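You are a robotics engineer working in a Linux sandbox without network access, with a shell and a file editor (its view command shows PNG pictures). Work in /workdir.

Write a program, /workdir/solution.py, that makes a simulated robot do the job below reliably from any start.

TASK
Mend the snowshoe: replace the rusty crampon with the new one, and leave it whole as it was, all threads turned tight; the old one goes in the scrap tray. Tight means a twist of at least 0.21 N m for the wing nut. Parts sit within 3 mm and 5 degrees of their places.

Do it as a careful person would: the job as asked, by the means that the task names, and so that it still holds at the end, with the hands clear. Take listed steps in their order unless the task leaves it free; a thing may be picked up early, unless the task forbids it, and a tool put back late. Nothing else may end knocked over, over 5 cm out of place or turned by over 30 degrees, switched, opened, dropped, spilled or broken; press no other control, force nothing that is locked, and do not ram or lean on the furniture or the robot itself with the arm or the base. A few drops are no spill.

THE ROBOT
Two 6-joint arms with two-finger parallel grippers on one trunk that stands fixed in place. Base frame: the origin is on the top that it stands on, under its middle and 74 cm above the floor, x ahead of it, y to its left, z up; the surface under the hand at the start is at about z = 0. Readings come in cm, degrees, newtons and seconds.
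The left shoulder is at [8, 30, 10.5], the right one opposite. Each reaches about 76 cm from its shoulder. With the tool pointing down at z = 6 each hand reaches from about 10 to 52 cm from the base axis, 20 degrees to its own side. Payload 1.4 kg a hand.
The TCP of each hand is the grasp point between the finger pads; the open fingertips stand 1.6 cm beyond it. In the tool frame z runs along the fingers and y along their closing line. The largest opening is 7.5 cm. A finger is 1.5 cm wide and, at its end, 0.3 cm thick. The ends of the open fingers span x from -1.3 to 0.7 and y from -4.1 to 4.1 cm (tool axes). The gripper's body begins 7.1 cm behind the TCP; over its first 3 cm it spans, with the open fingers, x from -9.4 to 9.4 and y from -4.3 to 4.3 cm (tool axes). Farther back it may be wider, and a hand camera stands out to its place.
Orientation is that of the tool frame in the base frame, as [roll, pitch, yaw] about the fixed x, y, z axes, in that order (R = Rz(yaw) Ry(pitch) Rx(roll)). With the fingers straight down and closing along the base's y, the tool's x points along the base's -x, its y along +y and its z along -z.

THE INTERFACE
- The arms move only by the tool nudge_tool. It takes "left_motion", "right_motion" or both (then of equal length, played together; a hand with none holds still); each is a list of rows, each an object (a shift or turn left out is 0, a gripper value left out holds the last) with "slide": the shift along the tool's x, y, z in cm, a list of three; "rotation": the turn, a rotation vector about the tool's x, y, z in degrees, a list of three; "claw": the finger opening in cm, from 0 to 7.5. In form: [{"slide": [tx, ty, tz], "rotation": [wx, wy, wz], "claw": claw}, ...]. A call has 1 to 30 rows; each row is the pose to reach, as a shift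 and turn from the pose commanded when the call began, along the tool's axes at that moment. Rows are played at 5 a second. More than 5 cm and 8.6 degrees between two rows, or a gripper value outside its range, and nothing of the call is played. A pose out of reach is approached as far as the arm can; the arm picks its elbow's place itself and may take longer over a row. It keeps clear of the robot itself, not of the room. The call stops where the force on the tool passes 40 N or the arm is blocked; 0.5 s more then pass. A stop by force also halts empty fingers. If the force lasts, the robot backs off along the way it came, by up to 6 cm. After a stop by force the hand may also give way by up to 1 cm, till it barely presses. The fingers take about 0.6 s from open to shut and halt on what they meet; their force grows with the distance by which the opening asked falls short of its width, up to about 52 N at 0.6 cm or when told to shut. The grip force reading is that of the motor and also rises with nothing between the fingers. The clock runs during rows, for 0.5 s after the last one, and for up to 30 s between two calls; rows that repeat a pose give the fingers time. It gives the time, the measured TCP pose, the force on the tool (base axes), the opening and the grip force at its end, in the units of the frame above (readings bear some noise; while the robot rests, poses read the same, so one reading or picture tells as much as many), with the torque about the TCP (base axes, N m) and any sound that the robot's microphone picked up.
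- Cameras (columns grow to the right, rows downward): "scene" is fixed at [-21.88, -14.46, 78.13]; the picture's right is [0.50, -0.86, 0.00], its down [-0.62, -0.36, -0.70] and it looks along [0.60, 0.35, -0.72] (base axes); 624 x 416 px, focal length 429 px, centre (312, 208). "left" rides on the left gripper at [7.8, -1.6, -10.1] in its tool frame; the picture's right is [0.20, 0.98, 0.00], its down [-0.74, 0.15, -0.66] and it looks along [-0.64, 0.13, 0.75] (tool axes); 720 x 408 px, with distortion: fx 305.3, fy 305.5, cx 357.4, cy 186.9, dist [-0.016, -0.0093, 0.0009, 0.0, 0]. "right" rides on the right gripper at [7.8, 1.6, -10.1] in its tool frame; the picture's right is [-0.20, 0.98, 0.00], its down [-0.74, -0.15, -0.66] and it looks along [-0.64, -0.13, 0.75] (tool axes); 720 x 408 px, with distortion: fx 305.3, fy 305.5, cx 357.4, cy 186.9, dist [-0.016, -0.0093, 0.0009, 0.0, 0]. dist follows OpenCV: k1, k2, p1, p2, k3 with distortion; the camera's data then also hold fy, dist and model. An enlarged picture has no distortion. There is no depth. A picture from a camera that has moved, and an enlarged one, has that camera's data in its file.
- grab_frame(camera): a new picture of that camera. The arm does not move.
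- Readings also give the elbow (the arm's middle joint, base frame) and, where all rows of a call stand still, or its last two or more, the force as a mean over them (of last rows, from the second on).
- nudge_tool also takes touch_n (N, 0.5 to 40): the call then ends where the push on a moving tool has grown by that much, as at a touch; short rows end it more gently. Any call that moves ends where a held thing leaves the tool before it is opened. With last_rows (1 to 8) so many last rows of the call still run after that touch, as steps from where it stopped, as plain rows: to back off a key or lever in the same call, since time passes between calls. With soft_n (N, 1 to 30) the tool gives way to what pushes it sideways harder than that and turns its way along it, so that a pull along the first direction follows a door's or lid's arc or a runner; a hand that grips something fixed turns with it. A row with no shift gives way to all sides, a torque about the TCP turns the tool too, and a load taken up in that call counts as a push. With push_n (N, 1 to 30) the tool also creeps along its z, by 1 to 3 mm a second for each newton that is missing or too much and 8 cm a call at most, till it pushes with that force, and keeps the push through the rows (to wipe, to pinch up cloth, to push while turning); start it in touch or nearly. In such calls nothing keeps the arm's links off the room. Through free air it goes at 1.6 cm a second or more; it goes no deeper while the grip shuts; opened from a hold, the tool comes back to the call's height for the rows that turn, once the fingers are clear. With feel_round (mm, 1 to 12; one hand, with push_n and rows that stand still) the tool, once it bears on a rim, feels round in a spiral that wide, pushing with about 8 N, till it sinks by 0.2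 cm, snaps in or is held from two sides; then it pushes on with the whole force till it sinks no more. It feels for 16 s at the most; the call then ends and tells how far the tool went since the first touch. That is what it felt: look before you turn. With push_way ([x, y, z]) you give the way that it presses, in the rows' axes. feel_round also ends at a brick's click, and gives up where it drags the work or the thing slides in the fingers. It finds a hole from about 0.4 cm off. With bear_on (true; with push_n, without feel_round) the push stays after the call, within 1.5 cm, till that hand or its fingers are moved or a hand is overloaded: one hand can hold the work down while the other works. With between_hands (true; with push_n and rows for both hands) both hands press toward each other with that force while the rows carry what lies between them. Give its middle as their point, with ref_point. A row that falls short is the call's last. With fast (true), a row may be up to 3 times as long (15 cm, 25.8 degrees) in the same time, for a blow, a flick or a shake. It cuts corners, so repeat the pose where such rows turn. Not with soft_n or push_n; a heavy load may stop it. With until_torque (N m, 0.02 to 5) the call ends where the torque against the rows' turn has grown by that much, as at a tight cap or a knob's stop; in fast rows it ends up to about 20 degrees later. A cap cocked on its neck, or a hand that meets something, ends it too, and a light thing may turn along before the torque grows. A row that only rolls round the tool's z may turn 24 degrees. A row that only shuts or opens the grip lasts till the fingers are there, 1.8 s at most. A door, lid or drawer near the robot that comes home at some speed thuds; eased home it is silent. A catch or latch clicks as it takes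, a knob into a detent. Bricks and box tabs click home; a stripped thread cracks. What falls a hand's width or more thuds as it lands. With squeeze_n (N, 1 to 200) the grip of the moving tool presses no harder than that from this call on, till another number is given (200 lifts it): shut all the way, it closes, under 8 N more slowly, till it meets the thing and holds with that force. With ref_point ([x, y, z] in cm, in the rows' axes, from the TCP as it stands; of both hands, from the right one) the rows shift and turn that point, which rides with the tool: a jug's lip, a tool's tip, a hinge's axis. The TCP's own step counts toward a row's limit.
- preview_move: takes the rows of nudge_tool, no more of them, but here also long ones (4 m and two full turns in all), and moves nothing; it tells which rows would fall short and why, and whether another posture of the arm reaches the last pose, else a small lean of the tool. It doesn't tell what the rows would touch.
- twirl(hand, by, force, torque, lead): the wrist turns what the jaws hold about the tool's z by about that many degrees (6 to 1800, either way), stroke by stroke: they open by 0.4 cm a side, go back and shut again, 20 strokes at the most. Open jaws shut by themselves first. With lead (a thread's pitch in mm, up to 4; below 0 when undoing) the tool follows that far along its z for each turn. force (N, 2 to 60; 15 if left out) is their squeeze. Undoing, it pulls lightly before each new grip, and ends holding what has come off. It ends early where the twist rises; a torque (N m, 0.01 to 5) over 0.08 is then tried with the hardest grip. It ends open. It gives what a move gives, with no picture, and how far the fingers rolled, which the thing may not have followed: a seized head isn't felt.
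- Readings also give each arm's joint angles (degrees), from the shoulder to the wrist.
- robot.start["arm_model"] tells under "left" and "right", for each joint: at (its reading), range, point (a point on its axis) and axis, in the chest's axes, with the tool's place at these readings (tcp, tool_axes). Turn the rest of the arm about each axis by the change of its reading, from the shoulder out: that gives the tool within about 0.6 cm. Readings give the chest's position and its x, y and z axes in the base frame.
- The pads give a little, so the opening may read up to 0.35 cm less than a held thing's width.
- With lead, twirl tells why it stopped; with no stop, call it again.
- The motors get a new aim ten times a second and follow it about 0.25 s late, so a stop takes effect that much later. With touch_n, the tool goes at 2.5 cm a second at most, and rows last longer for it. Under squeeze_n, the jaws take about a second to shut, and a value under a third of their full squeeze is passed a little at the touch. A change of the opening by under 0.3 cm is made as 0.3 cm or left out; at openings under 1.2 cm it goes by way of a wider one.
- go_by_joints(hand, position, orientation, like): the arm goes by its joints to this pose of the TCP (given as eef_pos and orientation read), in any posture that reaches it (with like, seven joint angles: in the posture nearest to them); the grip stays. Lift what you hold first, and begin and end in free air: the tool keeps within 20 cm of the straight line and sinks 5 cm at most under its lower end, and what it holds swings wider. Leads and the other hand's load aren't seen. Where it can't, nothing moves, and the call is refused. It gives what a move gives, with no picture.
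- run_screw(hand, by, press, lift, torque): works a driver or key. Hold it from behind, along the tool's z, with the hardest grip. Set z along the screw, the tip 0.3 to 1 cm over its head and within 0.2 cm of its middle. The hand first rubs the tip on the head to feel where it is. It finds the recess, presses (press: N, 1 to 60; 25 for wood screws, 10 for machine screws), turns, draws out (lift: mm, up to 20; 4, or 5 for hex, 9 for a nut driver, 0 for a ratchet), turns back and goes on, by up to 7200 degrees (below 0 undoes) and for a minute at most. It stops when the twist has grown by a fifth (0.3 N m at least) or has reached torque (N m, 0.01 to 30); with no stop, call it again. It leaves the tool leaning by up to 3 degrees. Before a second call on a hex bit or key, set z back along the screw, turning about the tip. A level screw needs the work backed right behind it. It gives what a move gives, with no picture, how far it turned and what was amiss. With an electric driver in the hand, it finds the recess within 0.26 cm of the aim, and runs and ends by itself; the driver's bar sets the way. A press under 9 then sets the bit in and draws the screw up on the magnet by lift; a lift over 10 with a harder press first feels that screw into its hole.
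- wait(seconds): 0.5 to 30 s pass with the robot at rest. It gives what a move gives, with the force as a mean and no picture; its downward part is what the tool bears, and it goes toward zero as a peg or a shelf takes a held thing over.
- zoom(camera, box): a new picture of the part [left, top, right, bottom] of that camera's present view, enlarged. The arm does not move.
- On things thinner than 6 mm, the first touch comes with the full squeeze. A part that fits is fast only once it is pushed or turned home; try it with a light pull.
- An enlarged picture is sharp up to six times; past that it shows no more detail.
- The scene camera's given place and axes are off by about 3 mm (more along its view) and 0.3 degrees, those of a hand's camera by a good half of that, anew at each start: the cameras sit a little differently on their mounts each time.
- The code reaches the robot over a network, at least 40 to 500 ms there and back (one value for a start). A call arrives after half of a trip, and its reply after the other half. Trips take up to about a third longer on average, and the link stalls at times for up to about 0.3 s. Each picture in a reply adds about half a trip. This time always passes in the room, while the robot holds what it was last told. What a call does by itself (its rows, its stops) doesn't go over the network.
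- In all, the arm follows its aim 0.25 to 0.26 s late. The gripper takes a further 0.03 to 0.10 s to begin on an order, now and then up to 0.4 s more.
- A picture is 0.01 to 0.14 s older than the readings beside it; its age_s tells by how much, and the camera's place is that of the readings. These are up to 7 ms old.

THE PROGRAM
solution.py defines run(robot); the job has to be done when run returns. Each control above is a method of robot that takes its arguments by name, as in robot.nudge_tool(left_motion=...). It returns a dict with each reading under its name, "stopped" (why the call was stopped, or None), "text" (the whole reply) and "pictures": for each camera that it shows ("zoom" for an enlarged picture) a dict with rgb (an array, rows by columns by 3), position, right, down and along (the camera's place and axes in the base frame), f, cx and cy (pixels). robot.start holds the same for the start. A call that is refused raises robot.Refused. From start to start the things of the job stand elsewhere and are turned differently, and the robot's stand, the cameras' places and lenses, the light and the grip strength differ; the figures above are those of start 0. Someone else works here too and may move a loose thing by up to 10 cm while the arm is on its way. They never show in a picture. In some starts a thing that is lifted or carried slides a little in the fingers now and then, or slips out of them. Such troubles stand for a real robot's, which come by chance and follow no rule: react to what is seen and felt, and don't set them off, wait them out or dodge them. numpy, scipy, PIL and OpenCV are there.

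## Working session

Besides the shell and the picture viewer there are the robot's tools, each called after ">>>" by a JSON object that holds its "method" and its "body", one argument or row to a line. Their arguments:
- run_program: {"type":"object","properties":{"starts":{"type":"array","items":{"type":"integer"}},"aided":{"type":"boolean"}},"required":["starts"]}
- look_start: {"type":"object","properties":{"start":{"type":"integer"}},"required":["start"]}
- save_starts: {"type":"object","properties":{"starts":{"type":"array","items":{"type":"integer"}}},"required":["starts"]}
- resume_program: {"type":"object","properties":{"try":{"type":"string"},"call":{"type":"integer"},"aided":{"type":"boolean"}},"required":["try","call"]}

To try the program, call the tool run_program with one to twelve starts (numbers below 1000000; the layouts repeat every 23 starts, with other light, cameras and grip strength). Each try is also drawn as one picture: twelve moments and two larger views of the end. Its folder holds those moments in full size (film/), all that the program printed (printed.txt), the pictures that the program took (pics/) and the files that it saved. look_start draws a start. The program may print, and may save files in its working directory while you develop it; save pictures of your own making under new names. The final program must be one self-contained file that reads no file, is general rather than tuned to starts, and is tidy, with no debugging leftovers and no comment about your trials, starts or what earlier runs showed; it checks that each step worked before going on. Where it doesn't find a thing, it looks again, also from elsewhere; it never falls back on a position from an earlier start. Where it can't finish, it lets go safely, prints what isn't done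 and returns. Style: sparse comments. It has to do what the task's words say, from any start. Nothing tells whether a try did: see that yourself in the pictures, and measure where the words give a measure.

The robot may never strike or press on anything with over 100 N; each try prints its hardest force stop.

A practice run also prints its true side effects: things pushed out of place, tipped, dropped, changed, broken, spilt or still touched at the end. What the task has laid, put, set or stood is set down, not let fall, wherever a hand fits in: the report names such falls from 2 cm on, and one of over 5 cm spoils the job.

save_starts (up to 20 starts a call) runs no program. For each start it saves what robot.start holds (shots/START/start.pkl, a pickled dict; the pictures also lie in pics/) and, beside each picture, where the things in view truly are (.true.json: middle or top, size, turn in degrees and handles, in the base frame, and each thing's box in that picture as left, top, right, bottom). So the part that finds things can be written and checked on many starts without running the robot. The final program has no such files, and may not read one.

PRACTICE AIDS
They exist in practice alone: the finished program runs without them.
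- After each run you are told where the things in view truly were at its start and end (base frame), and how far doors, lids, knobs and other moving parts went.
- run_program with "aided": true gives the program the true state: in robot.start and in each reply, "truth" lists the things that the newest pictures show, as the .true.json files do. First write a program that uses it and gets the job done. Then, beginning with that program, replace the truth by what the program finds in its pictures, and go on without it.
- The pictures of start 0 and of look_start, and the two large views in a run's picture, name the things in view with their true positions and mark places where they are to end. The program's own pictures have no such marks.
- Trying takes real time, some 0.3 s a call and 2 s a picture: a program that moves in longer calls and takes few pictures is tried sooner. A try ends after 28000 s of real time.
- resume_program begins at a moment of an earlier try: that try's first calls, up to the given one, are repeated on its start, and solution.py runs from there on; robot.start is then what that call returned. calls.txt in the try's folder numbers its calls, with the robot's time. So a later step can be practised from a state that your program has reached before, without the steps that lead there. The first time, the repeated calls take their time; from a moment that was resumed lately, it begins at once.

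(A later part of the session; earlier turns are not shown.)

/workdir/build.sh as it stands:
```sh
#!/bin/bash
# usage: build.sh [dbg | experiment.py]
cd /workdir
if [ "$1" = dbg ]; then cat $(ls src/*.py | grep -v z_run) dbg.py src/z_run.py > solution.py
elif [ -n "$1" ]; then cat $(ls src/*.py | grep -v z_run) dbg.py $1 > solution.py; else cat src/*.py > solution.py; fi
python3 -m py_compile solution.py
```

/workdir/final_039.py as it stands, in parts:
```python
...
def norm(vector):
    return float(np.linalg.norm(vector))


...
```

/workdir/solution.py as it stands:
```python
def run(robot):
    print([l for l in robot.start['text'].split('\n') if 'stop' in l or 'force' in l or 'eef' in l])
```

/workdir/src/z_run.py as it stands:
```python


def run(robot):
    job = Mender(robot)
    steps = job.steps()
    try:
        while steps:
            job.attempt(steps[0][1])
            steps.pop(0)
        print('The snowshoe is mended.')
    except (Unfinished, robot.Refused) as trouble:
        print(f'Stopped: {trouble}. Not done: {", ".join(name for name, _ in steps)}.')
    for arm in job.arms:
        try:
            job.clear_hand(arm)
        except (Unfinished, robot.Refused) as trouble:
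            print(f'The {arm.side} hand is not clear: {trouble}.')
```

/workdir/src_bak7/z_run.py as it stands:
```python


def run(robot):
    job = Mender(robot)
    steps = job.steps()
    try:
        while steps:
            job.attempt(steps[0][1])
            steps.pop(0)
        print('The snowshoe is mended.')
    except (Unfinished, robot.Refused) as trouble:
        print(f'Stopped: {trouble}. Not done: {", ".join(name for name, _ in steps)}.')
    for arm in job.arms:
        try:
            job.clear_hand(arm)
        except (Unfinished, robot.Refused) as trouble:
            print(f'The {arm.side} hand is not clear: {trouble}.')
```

View /workdir/runs/046_start345/film.png

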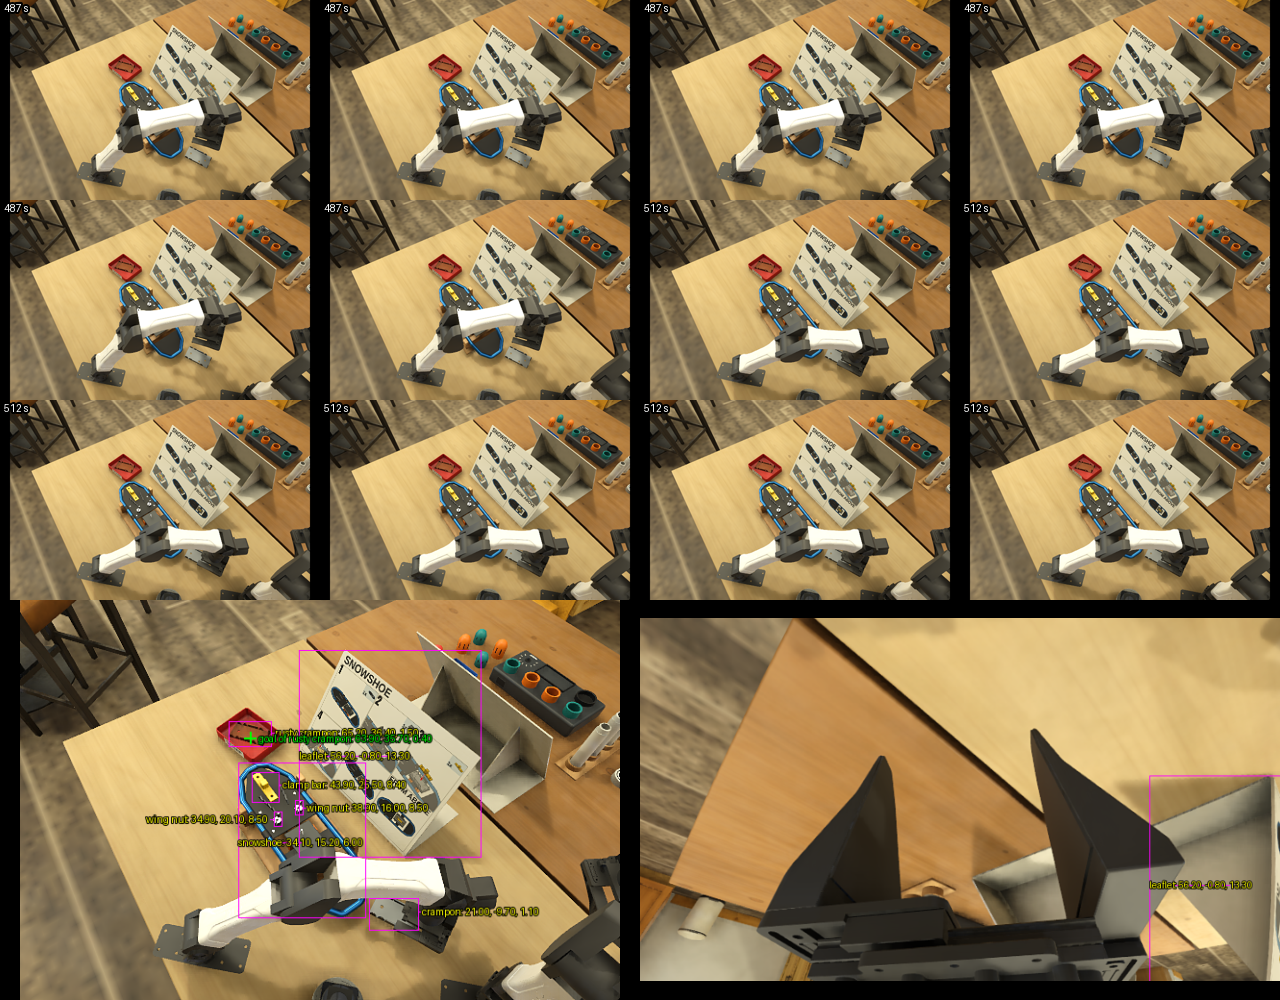

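```bash
cd /workdir && ./build.sh; cmp solution.py final_039.py && cmp solution.py runs/039_start345/solution.py && echo identical; wc -l solution.py; python3 -c "print([s%23 for s in range(344,367)])"
```

```text
identical
1945 solution.py
[22, 0, 1, 2, 3, 4, 5, 6, 7, 8, 9, 10, 11, 12, 13, 14, 15, 16, 17, 18, 19, 20, 21]
```

>>> {"method": "run_program", "body": {
  "starts": [356,357,358,359,360,361,362,363,364,365,366]
}}

```text
start 356: the program ran to its end; ended at 1213 s after 564 calls; force stops 0; side effects: none; picture: runs/047_start356/film.png
truly, at the start (base frame, cm): crampon middle [33.0, -22.2, 1.1], turned -15.0 degrees; clamp bar middle [33.5, 10.0, 9.3], turned -90.0 degrees; wing nut middle [33.5, 13.4, 9.9], turned -90.0 degrees; wing nut middle [33.5, 6.6, 9.9], turned -90.0 degrees; rusty crampon middle [33.5, 10.0, 8.9], turned -90.0 degrees; scrap top [28.6, 50.9, 0.4], turned -71.0 degrees; leaflet middle [55.6, 27.6, 13.3], turned -85.0 degrees; snowshoe middle [33.5, 15.4, 6.0], turned -90.0 degrees; scrap tray middle [28.6, 50.9, 1.6], turned -71.0 degrees
truly, at the end (base frame, cm): crampon middle [33.6, 8.6, 8.9], turned -89.0 degrees; clamp bar middle [33.5, 8.6, 9.3], turned -89.0 degrees; wing nut middle [33.5, 11.9, 9.9], turned 148.0 degrees; wing nut middle [33.6, 5.1, 9.9], turned 137.0 degrees; rusty crampon middle [28.8, 51.1, 1.5], turned 110.0 degrees; scrap top [28.6, 50.9, 0.4], turned -71.0 degrees; scrap tray middle [28.6, 50.9, 1.6], turned -71.0 degrees; snowshoe middle [33.5, 13.9, 6.0], turned -89.0 degrees; leaflet middle [55.6, 27.6, 13.3], turned -85.0 degrees
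The snowshoe is mended.

start 357: the program ran to its end; ended at 1201 s after 582 calls; force stops 0; side effects: none; picture: runs/047_start357/film.png
truly, at the start (base frame, cm): crampon middle [9.0, -14.5, 1.1], turned 84.0 degrees; clamp bar middle [27.2, 8.1, 9.3], turned -135.0 degrees; wing nut middle [29.6, 10.5, 9.9], turned -135.0 degrees; wing nut middle [24.8, 5.7, 9.9], turned -135.0 degrees; rusty crampon middle [27.2, 8.1, 8.9], turned -135.0 degrees; scrap top [60.4, 35.0, 0.4], turned -140.0 degrees; snowshoe middle [31.1, 11.9, 6.0], turned -135.0 degrees; scrap tray middle [60.4, 35.0, 1.6], turned -140.0 degrees; leaflet middle [69.7, -27.3, 13.3], turned 45.0 degrees; leaflet middle [58.0, 0.9, 13.3], turned -130.0 degrees; long tube middle [67.6, -57.0, 8.3], turned 45.0 degrees
truly, at the end (base frame, cm): crampon middle [26.8, 7.9, 8.9], turned -135.0 degrees; clamp bar middle [26.7, 7.9, 9.3], turned -135.0 degrees; wing nut middle [29.2, 10.3, 9.9], turned 141.0 degrees; wing nut middle [24.4, 5.4, 9.9], turned 132.0 degrees; rusty crampon middle [61.1, 35.1, 1.5], turned 66.0 degrees; scrap top [60.1, 34.9, 0.4], turned -140.0 degrees; snowshoe middle [30.6, 11.6, 6.0], turned -135.0 degrees; scrap tray middle [60.1, 34.9, 1.6], turned -140.0 degrees
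Trying again: the scrap tray is not where it was.
The snowshoe is mended.

start 358: the program ran to its end; ended at 1087 s after 525 calls; force stops 0; side effects: none; picture: runs/047_start358/film.png
truly, at the start (base frame, cm): crampon middle [14.9, -0.4, 1.1], turned 72.0 degrees; clamp bar middle [30.7, 18.7, 9.3], turned -135.0 degrees; wing nut middle [33.2, 21.2, 9.9], turned -135.0 degrees; wing nut middle [28.3, 16.3, 9.9], turned -135.0 degrees; rusty crampon middle [30.8, 18.7, 8.9], turned -135.0 degrees; snowshoe middle [34.6, 22.5, 6.0], turned -135.0 degrees; scrap tray middle [59.0, 46.0, 1.6], turned -123.0 degrees; leaflet middle [46.6, -3.2, 13.3], turned -121.0 degrees; long tube middle [71.1, -46.4, 8.3], turned 45.0 degrees; leaflet middle [73.3, -16.7, 13.3], turned 45.0 degrees
truly, at the end (base frame, cm): crampon middle [30.6, 18.5, 8.9], turned -134.0 degrees; clamp bar middle [30.6, 18.5, 9.3], turned -134.0 degrees; wing nut middle [33.0, 21.0, 9.9], turned 160.0 degrees; wing nut middle [28.2, 16.1, 9.9], turned 151.0 degrees; rusty crampon middle [59.8, 46.3, 1.5], turned 83.0 degrees; scrap top [59.0, 46.0, 0.4], turned -123.0 degrees; snowshoe middle [34.4, 22.3, 6.0], turned -134.0 degrees; scrap tray middle [59.0, 46.0, 1.6], turned -123.0 degrees
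The snowshoe is mended.

start 359: the program ran to its end; ended at 1159 s after 562 calls; force stops 0; side effects: none; picture: runs/047_start359/film.png
truly, at the start (base frame, cm): crampon middle [39.3, -18.3, 1.1], turned 106.0 degrees; clamp bar middle [33.5, 10.0, 9.3], turned -90.0 degrees; wing nut middle [33.5, 13.4, 9.9], turned -90.0 degrees; wing nut middle [33.5, 6.6, 9.9], turned -90.0 degrees; rusty crampon middle [33.5, 10.0, 8.9], turned -90.0 degrees; snowshoe middle [33.5, 15.4, 6.0], turned -90.0 degrees; scrap tray middle [26.8, 50.0, 1.6], turned -97.0 degrees; leaflet middle [58.9, 7.0, 13.3], turned -103.0 degrees
truly, at the end (base frame, cm): crampon middle [33.6, 10.0, 8.9], turned -89.0 degrees; clamp bar middle [33.5, 10.1, 9.3], turned -89.0 degrees; wing nut middle [33.5, 13.5, 9.9], turned 147.0 degrees; wing nut middle [33.6, 6.7, 9.9], turned 140.0 degrees; rusty crampon middle [27.1, 50.3, 1.5], turned 83.0 degrees; scrap top [26.8, 50.0, 0.4], turned -97.0 degrees; scrap tray middle [26.8, 50.0, 1.6], turned -97.0 degrees; snowshoe middle [33.5, 15.5, 6.0], turned -89.0 degrees
The snowshoe is mended.

start 360: the program ran to its end; ended at 1164 s after 553 calls; force stops 0; side effects: none; picture: runs/047_start360/film.png
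truly, at the start (base frame, cm): crampon middle [8.9, -4.8, 1.1], turned -127.0 degrees; clamp bar middle [30.7, 11.7, 9.3], turned -135.0 degrees; wing nut middle [33.2, 14.1, 9.9], turned -135.0 degrees; wing nut middle [28.3, 9.3, 9.9], turned -135.0 degrees; rusty crampon middle [30.8, 11.7, 8.9], turned -135.0 degrees; scrap top [62.5, 40.3, 0.4], turned -125.0 degrees; snowshoe middle [34.6, 15.4, 6.0], turned -135.0 degrees; scrap tray middle [62.5, 40.3, 1.6], turned -125.0 degrees; leaflet middle [56.3, -1.1, 13.3], turned -149.0 degrees; leaflet middle [73.3, -23.8, 13.3], turned 45.0 degrees; long tube middle [71.1, -53.5, 8.3], turned 45.0 degrees
truly, at the end (base frame, cm): crampon middle [30.6, 11.6, 8.9], turned -134.0 degrees; clamp bar middle [30.5, 11.5, 9.3], turned -134.0 degrees; wing nut middle [33.0, 13.9, 9.9], turned 148.0 degrees; wing nut middle [28.2, 9.0, 9.9], turned 137.0 degrees; rusty crampon middle [62.8, 40.7, 1.5], turned -101.0 degrees; scrap top [62.5, 40.3, 0.4], turned -125.0 degrees; snowshoe middle [34.4, 15.3, 6.0], turned -134.0 degrees; scrap tray middle [62.5, 40.3, 1.6], turned -125.0 degrees
Trying again: the new crampon had to be drawn into the open.
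The snowshoe is mended.

start 361: the program ran to its end; ended at 1180 s after 538 calls; force stops 0; side effects: none; picture: runs/047_start361/film.png
truly, at the start (base frame, cm): crampon middle [33.3, -7.7, 1.1], turned 141.0 degrees; clamp bar middle [33.5, 20.0, 9.3], turned -90.0 degrees; wing nut middle [33.5, 23.4, 9.9], turned -90.0 degrees; rusty crampon middle [33.5, 20.0, 8.9], turned -90.0 degrees; scrap top [36.5, 63.3, 0.4], turned -119.0 degrees; snowshoe middle [33.5, 25.4, 6.0], turned -90.0 degrees; leaflet middle [61.8, 25.2, 13.3], turned -91.0 degrees; scrap tray middle [36.5, 63.3, 1.6], turned -119.0 degrees
truly, at the end (base frame, cm): crampon middle [33.4, 18.4, 8.9], turned -90.0 degrees; clamp bar middle [33.4, 18.4, 9.3], turned -90.0 degrees; wing nut middle [33.4, 21.7, 9.9], turned 167.0 degrees; wing nut middle [33.5, 14.9, 9.9], turned 155.0 degrees; rusty crampon middle [36.8, 63.5, 1.5], turned 73.0 degrees; scrap top [36.5, 63.3, 0.4], turned -119.0 degrees; snowshoe middle [33.5, 23.7, 6.0], turned -90.0 degrees; scrap tray middle [36.5, 63.3, 1.6], turned -119.0 degrees; leaflet middle [61.8, 25.2, 13.3], turned -91.0 degrees
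The snowshoe is mended.

start 362: the program ran to its end; ended at 1249 s after 530 calls; force stops 0; side effects: none; picture: runs/047_start362/film.png
truly, at the start (base frame, cm): crampon middle [11.6, -8.7, 1.1], turned -112.0 degrees; clamp bar middle [30.7, 11.7, 9.3], turned -135.0 degrees; wing nut middle [33.2, 14.1, 9.9], turned -135.0 degrees; wing nut middle [28.3, 9.3, 9.9], turned -135.0 degrees; rusty crampon middle [30.8, 11.7, 8.9], turned -135.0 degrees; snowshoe middle [34.6, 15.4, 6.0], turned -135.0 degrees; scrap tray middle [55.5, 44.7, 1.6], turned -109.0 degrees; leaflet middle [53.8, -6.4, 13.3], turned -139.0 degrees; leaflet middle [73.3, -23.8, 13.3], turned 45.0 degrees; long tube middle [71.1, -53.5, 8.3], turned 45.0 degrees
truly, at the end (base frame, cm): crampon middle [30.2, 11.2, 8.9], turned -134.0 degrees; clamp bar middle [30.3, 11.3, 9.3], turned -134.0 degrees; wing nut middle [32.7, 13.6, 9.9], turned 148.0 degrees; wing nut middle [27.9, 8.7, 9.9], turned 139.0 degrees; rusty crampon middle [56.1, 44.8, 1.5], turned -85.0 degrees; scrap top [55.4, 44.7, 0.4], turned -109.0 degrees; scrap tray middle [55.4, 44.7, 1.6], turned -109.0 degrees; snowshoe middle [34.1, 15.0, 6.0], turned -134.0 degrees
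The snowshoe is mended.

start 363: the program ran to its end; ended at 1303 s after 564 calls; force stops 0; side effects: none; picture: runs/047_start363/film.png
truly, at the start (base frame, cm): crampon middle [38.2, -17.9, 1.1], turned 39.0 degrees; clamp bar middle [33.5, 10.0, 9.3], turned -90.0 degrees; wing nut middle [33.5, 13.4, 9.9], turned -90.0 degrees; wing nut middle [33.5, 6.6, 9.9], turned -90.0 degrees; rusty crampon middle [33.5, 10.0, 8.9], turned -90.0 degrees; scrap top [32.0, 48.8, 0.4], turned -84.0 degrees; snowshoe middle [33.5, 15.4, 6.0], turned -90.0 degrees; scrap tray middle [32.0, 48.8, 1.6], turned -84.0 degrees; leaflet middle [57.2, 12.1, 13.3], turned -83.0 degrees
truly, at the end (base frame, cm): crampon middle [33.5, 10.1, 8.9], turned -89.0 degrees; clamp bar middle [33.5, 10.2, 9.3], turned -89.0 degrees; wing nut middle [33.5, 13.6, 9.9], turned 148.0 degrees; wing nut middle [33.6, 6.8, 9.9], turned 141.0 degrees; rusty crampon middle [32.1, 49.1, 1.5], turned 96.0 degrees; scrap top [32.0, 48.8, 0.4], turned -84.0 degrees; scrap tray middle [32.0, 48.8, 1.6], turned -84.0 degrees; snowshoe middle [33.5, 15.6, 6.0], turned -89.0 degrees
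The snowshoe is mended.

start 364: the program ran to its end; ended at 1153 s after 522 calls; force stops 0; side effects: none; picture: runs/047_start364/film.png
truly, at the start (base frame, cm): crampon middle [14.9, 4.5, 1.1], turned -167.0 degrees; clamp bar middle [30.7, 18.7, 9.3], turned -135.0 degrees; wing nut middle [33.2, 21.2, 9.9], turned -135.0 degrees; wing nut middle [28.3, 16.3, 9.9], turned -135.0 degrees; rusty crampon middle [30.8, 18.7, 8.9], turned -135.0 degrees; scrap top [62.0, 44.3, 0.4], turned -165.0 degrees; snowshoe middle [34.6, 22.5, 6.0], turned -135.0 degrees; leaflet middle [44.3, -3.6, 13.3], turned -125.0 degrees; scrap tray middle [62.0, 44.3, 1.6], turned -165.0 degrees; long tube middle [71.1, -46.4, 8.3], turned 45.0 degrees; leaflet middle [73.3, -16.7, 13.3], turned 45.0 degrees; long tube middle [75.8, -51.1, 8.3], turned 45.0 degrees
truly, at the end (base frame, cm): crampon middle [30.3, 18.3, 8.9], turned -134.0 degrees; clamp bar middle [30.3, 18.3, 9.3], turned -134.0 degrees; wing nut middle [32.7, 20.7, 9.9], turned 156.0 degrees; wing nut middle [28.0, 15.8, 9.9], turned 146.0 degrees; rusty crampon middle [63.0, 45.0, 1.5], turned -10.0 degrees; scrap top [62.0, 44.3, 0.4], turned -165.0 degrees; snowshoe middle [34.2, 22.1, 6.0], turned -134.0 degrees; scrap tray middle [62.0, 44.3, 1.6], turned -165.0 degrees
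The snowshoe is mended.

start 365: the program ran to its end; ended at 1081 s after 538 calls; force stops 0; side effects: none; picture: runs/047_start365/film.png
truly, at the start (base frame, cm): crampon middle [22.6, -21.5, 1.1], turned 127.0 degrees; clamp bar middle [23.7, 4.6, 9.3], turned -135.0 degrees; wing nut middle [26.1, 7.0, 9.9], turned -135.0 degrees; wing nut middle [21.3, 2.2, 9.9], turned -135.0 degrees; rusty crampon middle [23.7, 4.6, 8.9], turned -135.0 degrees; scrap top [44.2, 37.9, 0.4], turned -141.0 degrees; scrap tray middle [44.2, 37.9, 1.6], turned -141.0 degrees; snowshoe middle [27.5, 8.4, 6.0], turned -135.0 degrees; leaflet middle [66.2, -30.9, 13.3], turned 45.0 degrees; leaflet middle [51.1, -5.0, 13.3], turned -146.0 degrees; long tube middle [64.1, -60.5, 8.3], turned 45.0 degrees
truly, at the end (base frame, cm): crampon middle [23.4, 4.4, 8.9], turned -134.0 degrees; clamp bar middle [23.3, 4.4, 9.3], turned -134.0 degrees; wing nut middle [25.7, 6.7, 9.9], turned 132.0 degrees; wing nut middle [21.0, 1.8, 9.9], turned 123.0 degrees; rusty crampon middle [43.4, 37.2, 1.5], turned 39.0 degrees; scrap tray middle [44.2, 37.9, 1.6], turned -141.0 degrees; snowshoe middle [27.2, 8.1, 6.0], turned -134.0 degrees
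The snowshoe is mended.

start 366: the program ran to its end; ended at 1062 s after 526 calls; force stops 0; side effects: none; picture: runs/047_start366/film.png
truly, at the start (base frame, cm): crampon middle [22.4, -12.2, 1.1], turned 31.0 degrees; clamp bar middle [33.5, 20.0, 9.3], turned -90.0 degrees; wing nut middle [33.5, 23.4, 9.9], turned -90.0 degrees; wing nut middle [33.5, 16.6, 9.9], turned -90.0 degrees; rusty crampon middle [33.5, 20.0, 8.9], turned -90.0 degrees; scrap top [29.9, 63.2, 0.4], turned -113.0 degrees; snowshoe middle [33.5, 25.4, 6.0], turned -90.0 degrees; leaflet middle [56.2, 19.8, 13.3], turned -100.0 degrees; scrap tray middle [29.9, 63.2, 1.6], turned -113.0 degrees
truly, at the end (base frame, cm): crampon middle [33.5, 19.8, 8.9], turned -89.0 degrees; clamp bar middle [33.5, 19.9, 9.3], turned -89.0 degrees; wing nut middle [33.5, 23.3, 9.9], turned 168.0 degrees; wing nut middle [33.5, 16.5, 9.9], turned 156.0 degrees; rusty crampon middle [30.1, 63.4, 1.5], turned 67.0 degrees; scrap top [29.9, 63.2, 0.4], turned -113.0 degrees; scrap tray middle [29.9, 63.2, 1.6], turned -113.0 degrees; snowshoe middle [33.5, 25.2, 6.0], turned -89.0 degrees; leaflet middle [56.2, 19.8, 13.3], turned -100.0 degrees
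The snowshoe is mended.
```

View /workdir/runs/047_start361/film.png

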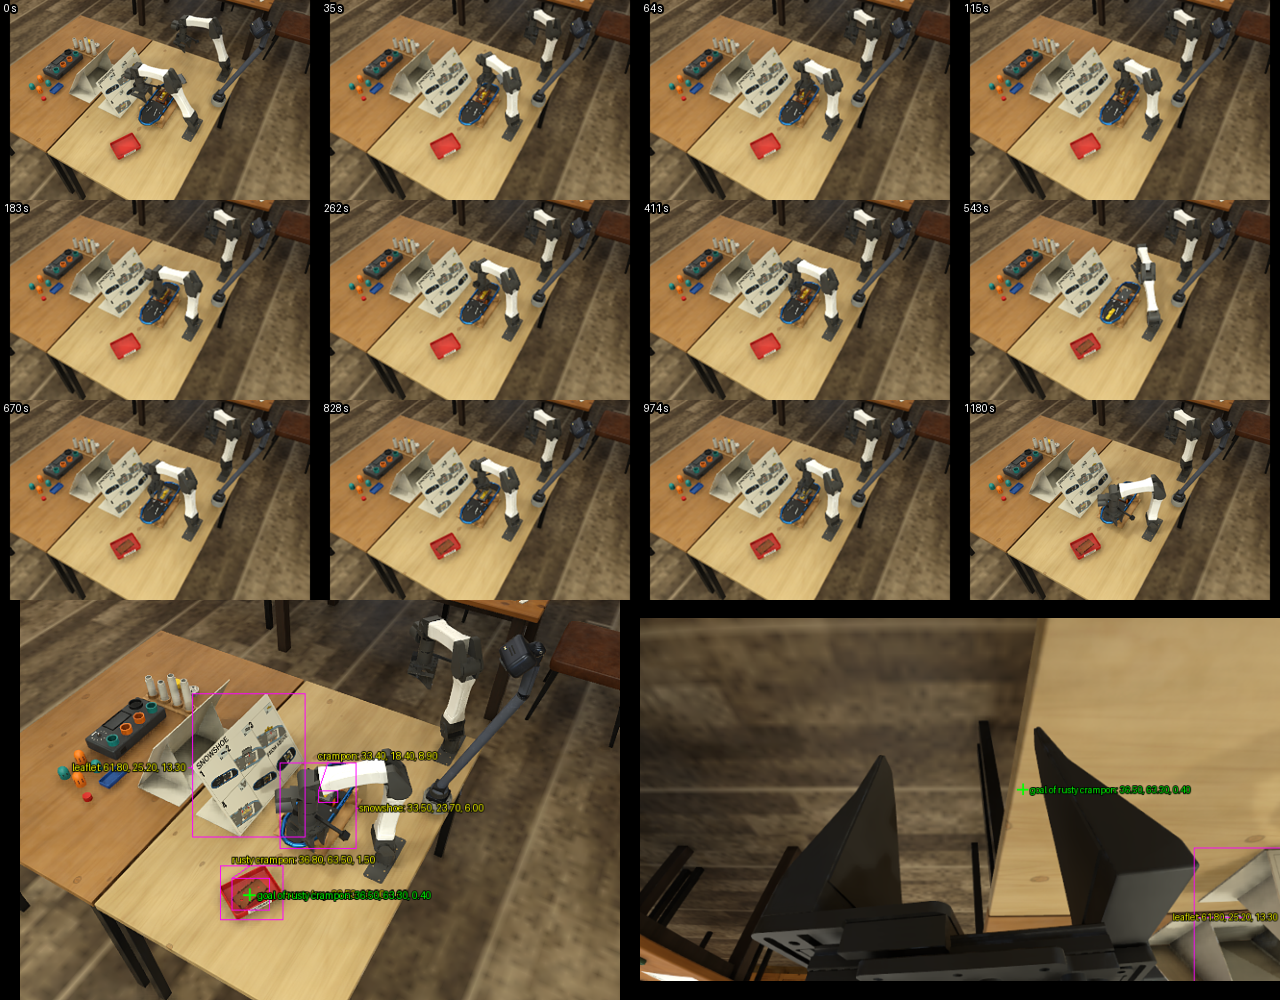

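View /workdir/runs/047_start356/film.png

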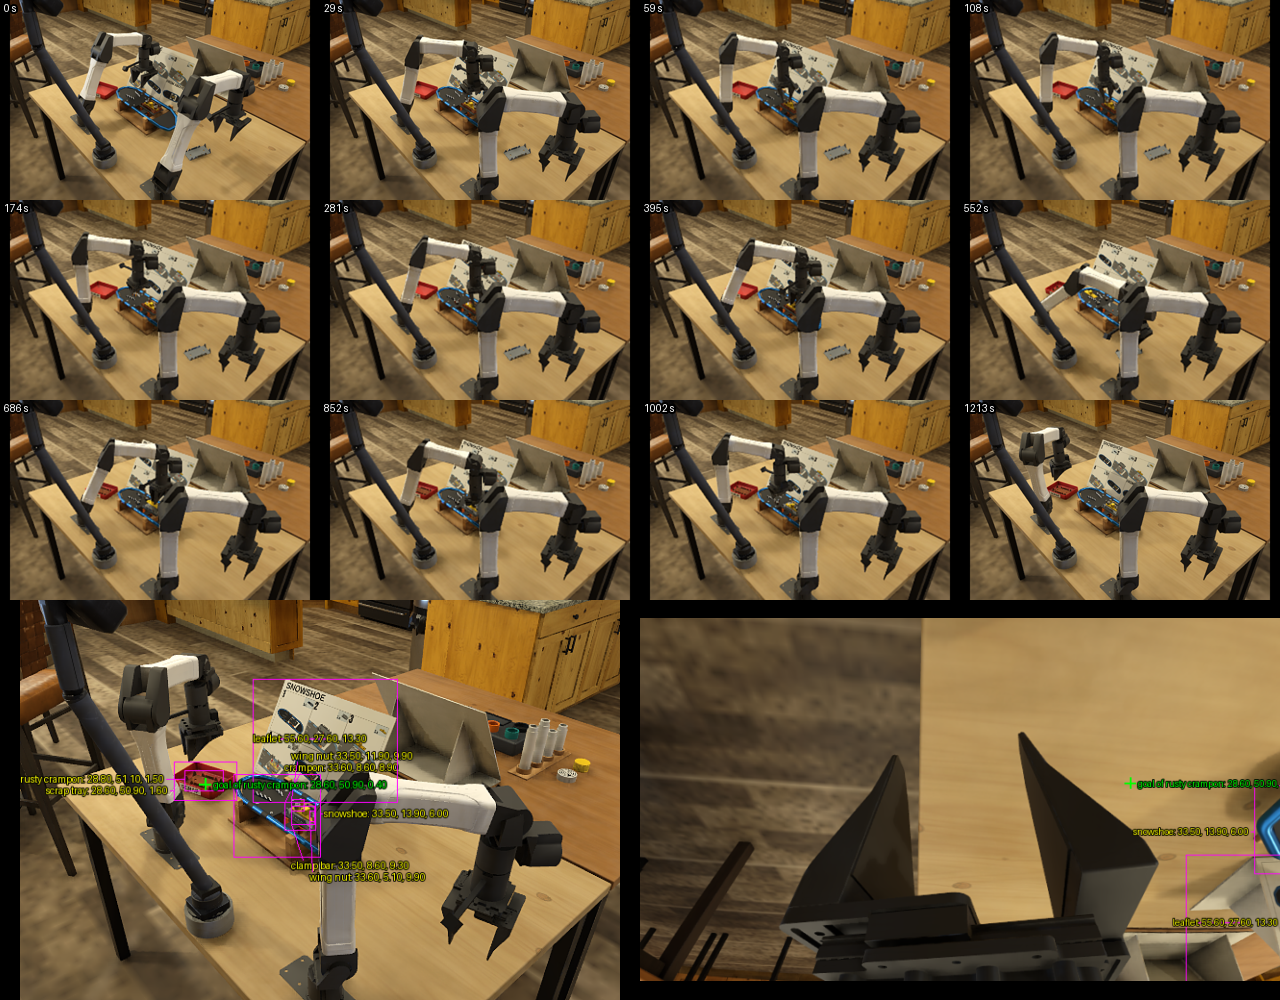

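```bash
cd /workdir && cmp solution.py final_039.py && cmp solution.py runs/047_start366/solution.py && echo identical; cat runs/039_start3*/printed.txt runs/047_start3*/printed.txt | sort | uniq -c
python3 - <<'E'
import numpy as np
ends={356:((33.5,13.9,-89),(33.6,8.6,-89),(33.5,8.6,-89)),357:((30.6,11.6,-135),(26.8,7.9,-135),(26.7,7.9,-135)),
358:((34.4,22.3,-134),(30.6,18.5,-134),(30.6,18.5,-134)),359:((33.5,15.5,-89),(33.6,10.0,-89),(33.5,10.1,-89)),
360:((34.4,15.3,-134),(30.6,11.6,-134),(30.5,11.5,-134)),361:((33.5,23.7,-90),(33.4,18.4,-90),(33.4,18.4,-90)),
362:((34.1,15.0,-134),(30.2,11.2,-134),(30.3,11.3,-134)),363:((33.5,15.6,-89),(33.5,10.1,-89),(33.5,10.2,-89)),
364:((34.2,22.1,-134),(30.3,18.3,-134),(30.3,18.3,-134)),365:((27.2,8.1,-134),(23.4,4.4,-134),(23.3,4.4,-134)),
366:((33.5,25.2,-89),(33.5,19.8,-89),(33.5,19.9,-89))}
for s,(sh,c,b) in ends.items():
    a=np.radians(sh[2]); seat=np.array(sh[:2])+5.38*np.array([np.cos(a),np.sin(a)])
    print(s,'crampon off %.1f mm, bar off %.1f mm'%(10*np.linalg.norm(c[:2]-seat),10*np.linalg.norm(b[:2]-seat)),c[2]-sh[2],b[2]-sh[2])
E
```

```text
identical
     23 The snowshoe is mended.
      1 Trying again: the new crampon had to be drawn into the open.
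      1 Trying again: the scrap tray is not where it was.
356 crampon off 0.8 mm, bar off 1.2 mm 0 0
357 crampon off 1.0 mm, bar off 1.4 mm 0 0
358 crampon off 0.9 mm, bar off 0.9 mm 0 0
359 crampon off 1.2 mm, bar off 1.0 mm 0 0
360 crampon off 1.8 mm, bar off 1.8 mm 0 0
361 crampon off 1.3 mm, bar off 1.3 mm 0 0
362 crampon off 1.8 mm, bar off 1.8 mm 0 0
363 crampon off 1.5 mm, bar off 1.0 mm 0 0
364 crampon off 1.8 mm, bar off 1.8 mm 0 0
365 crampon off 1.8 mm, bar off 2.4 mm 0 0
366 crampon off 1.0 mm, bar off 1.2 mm 0 0
```

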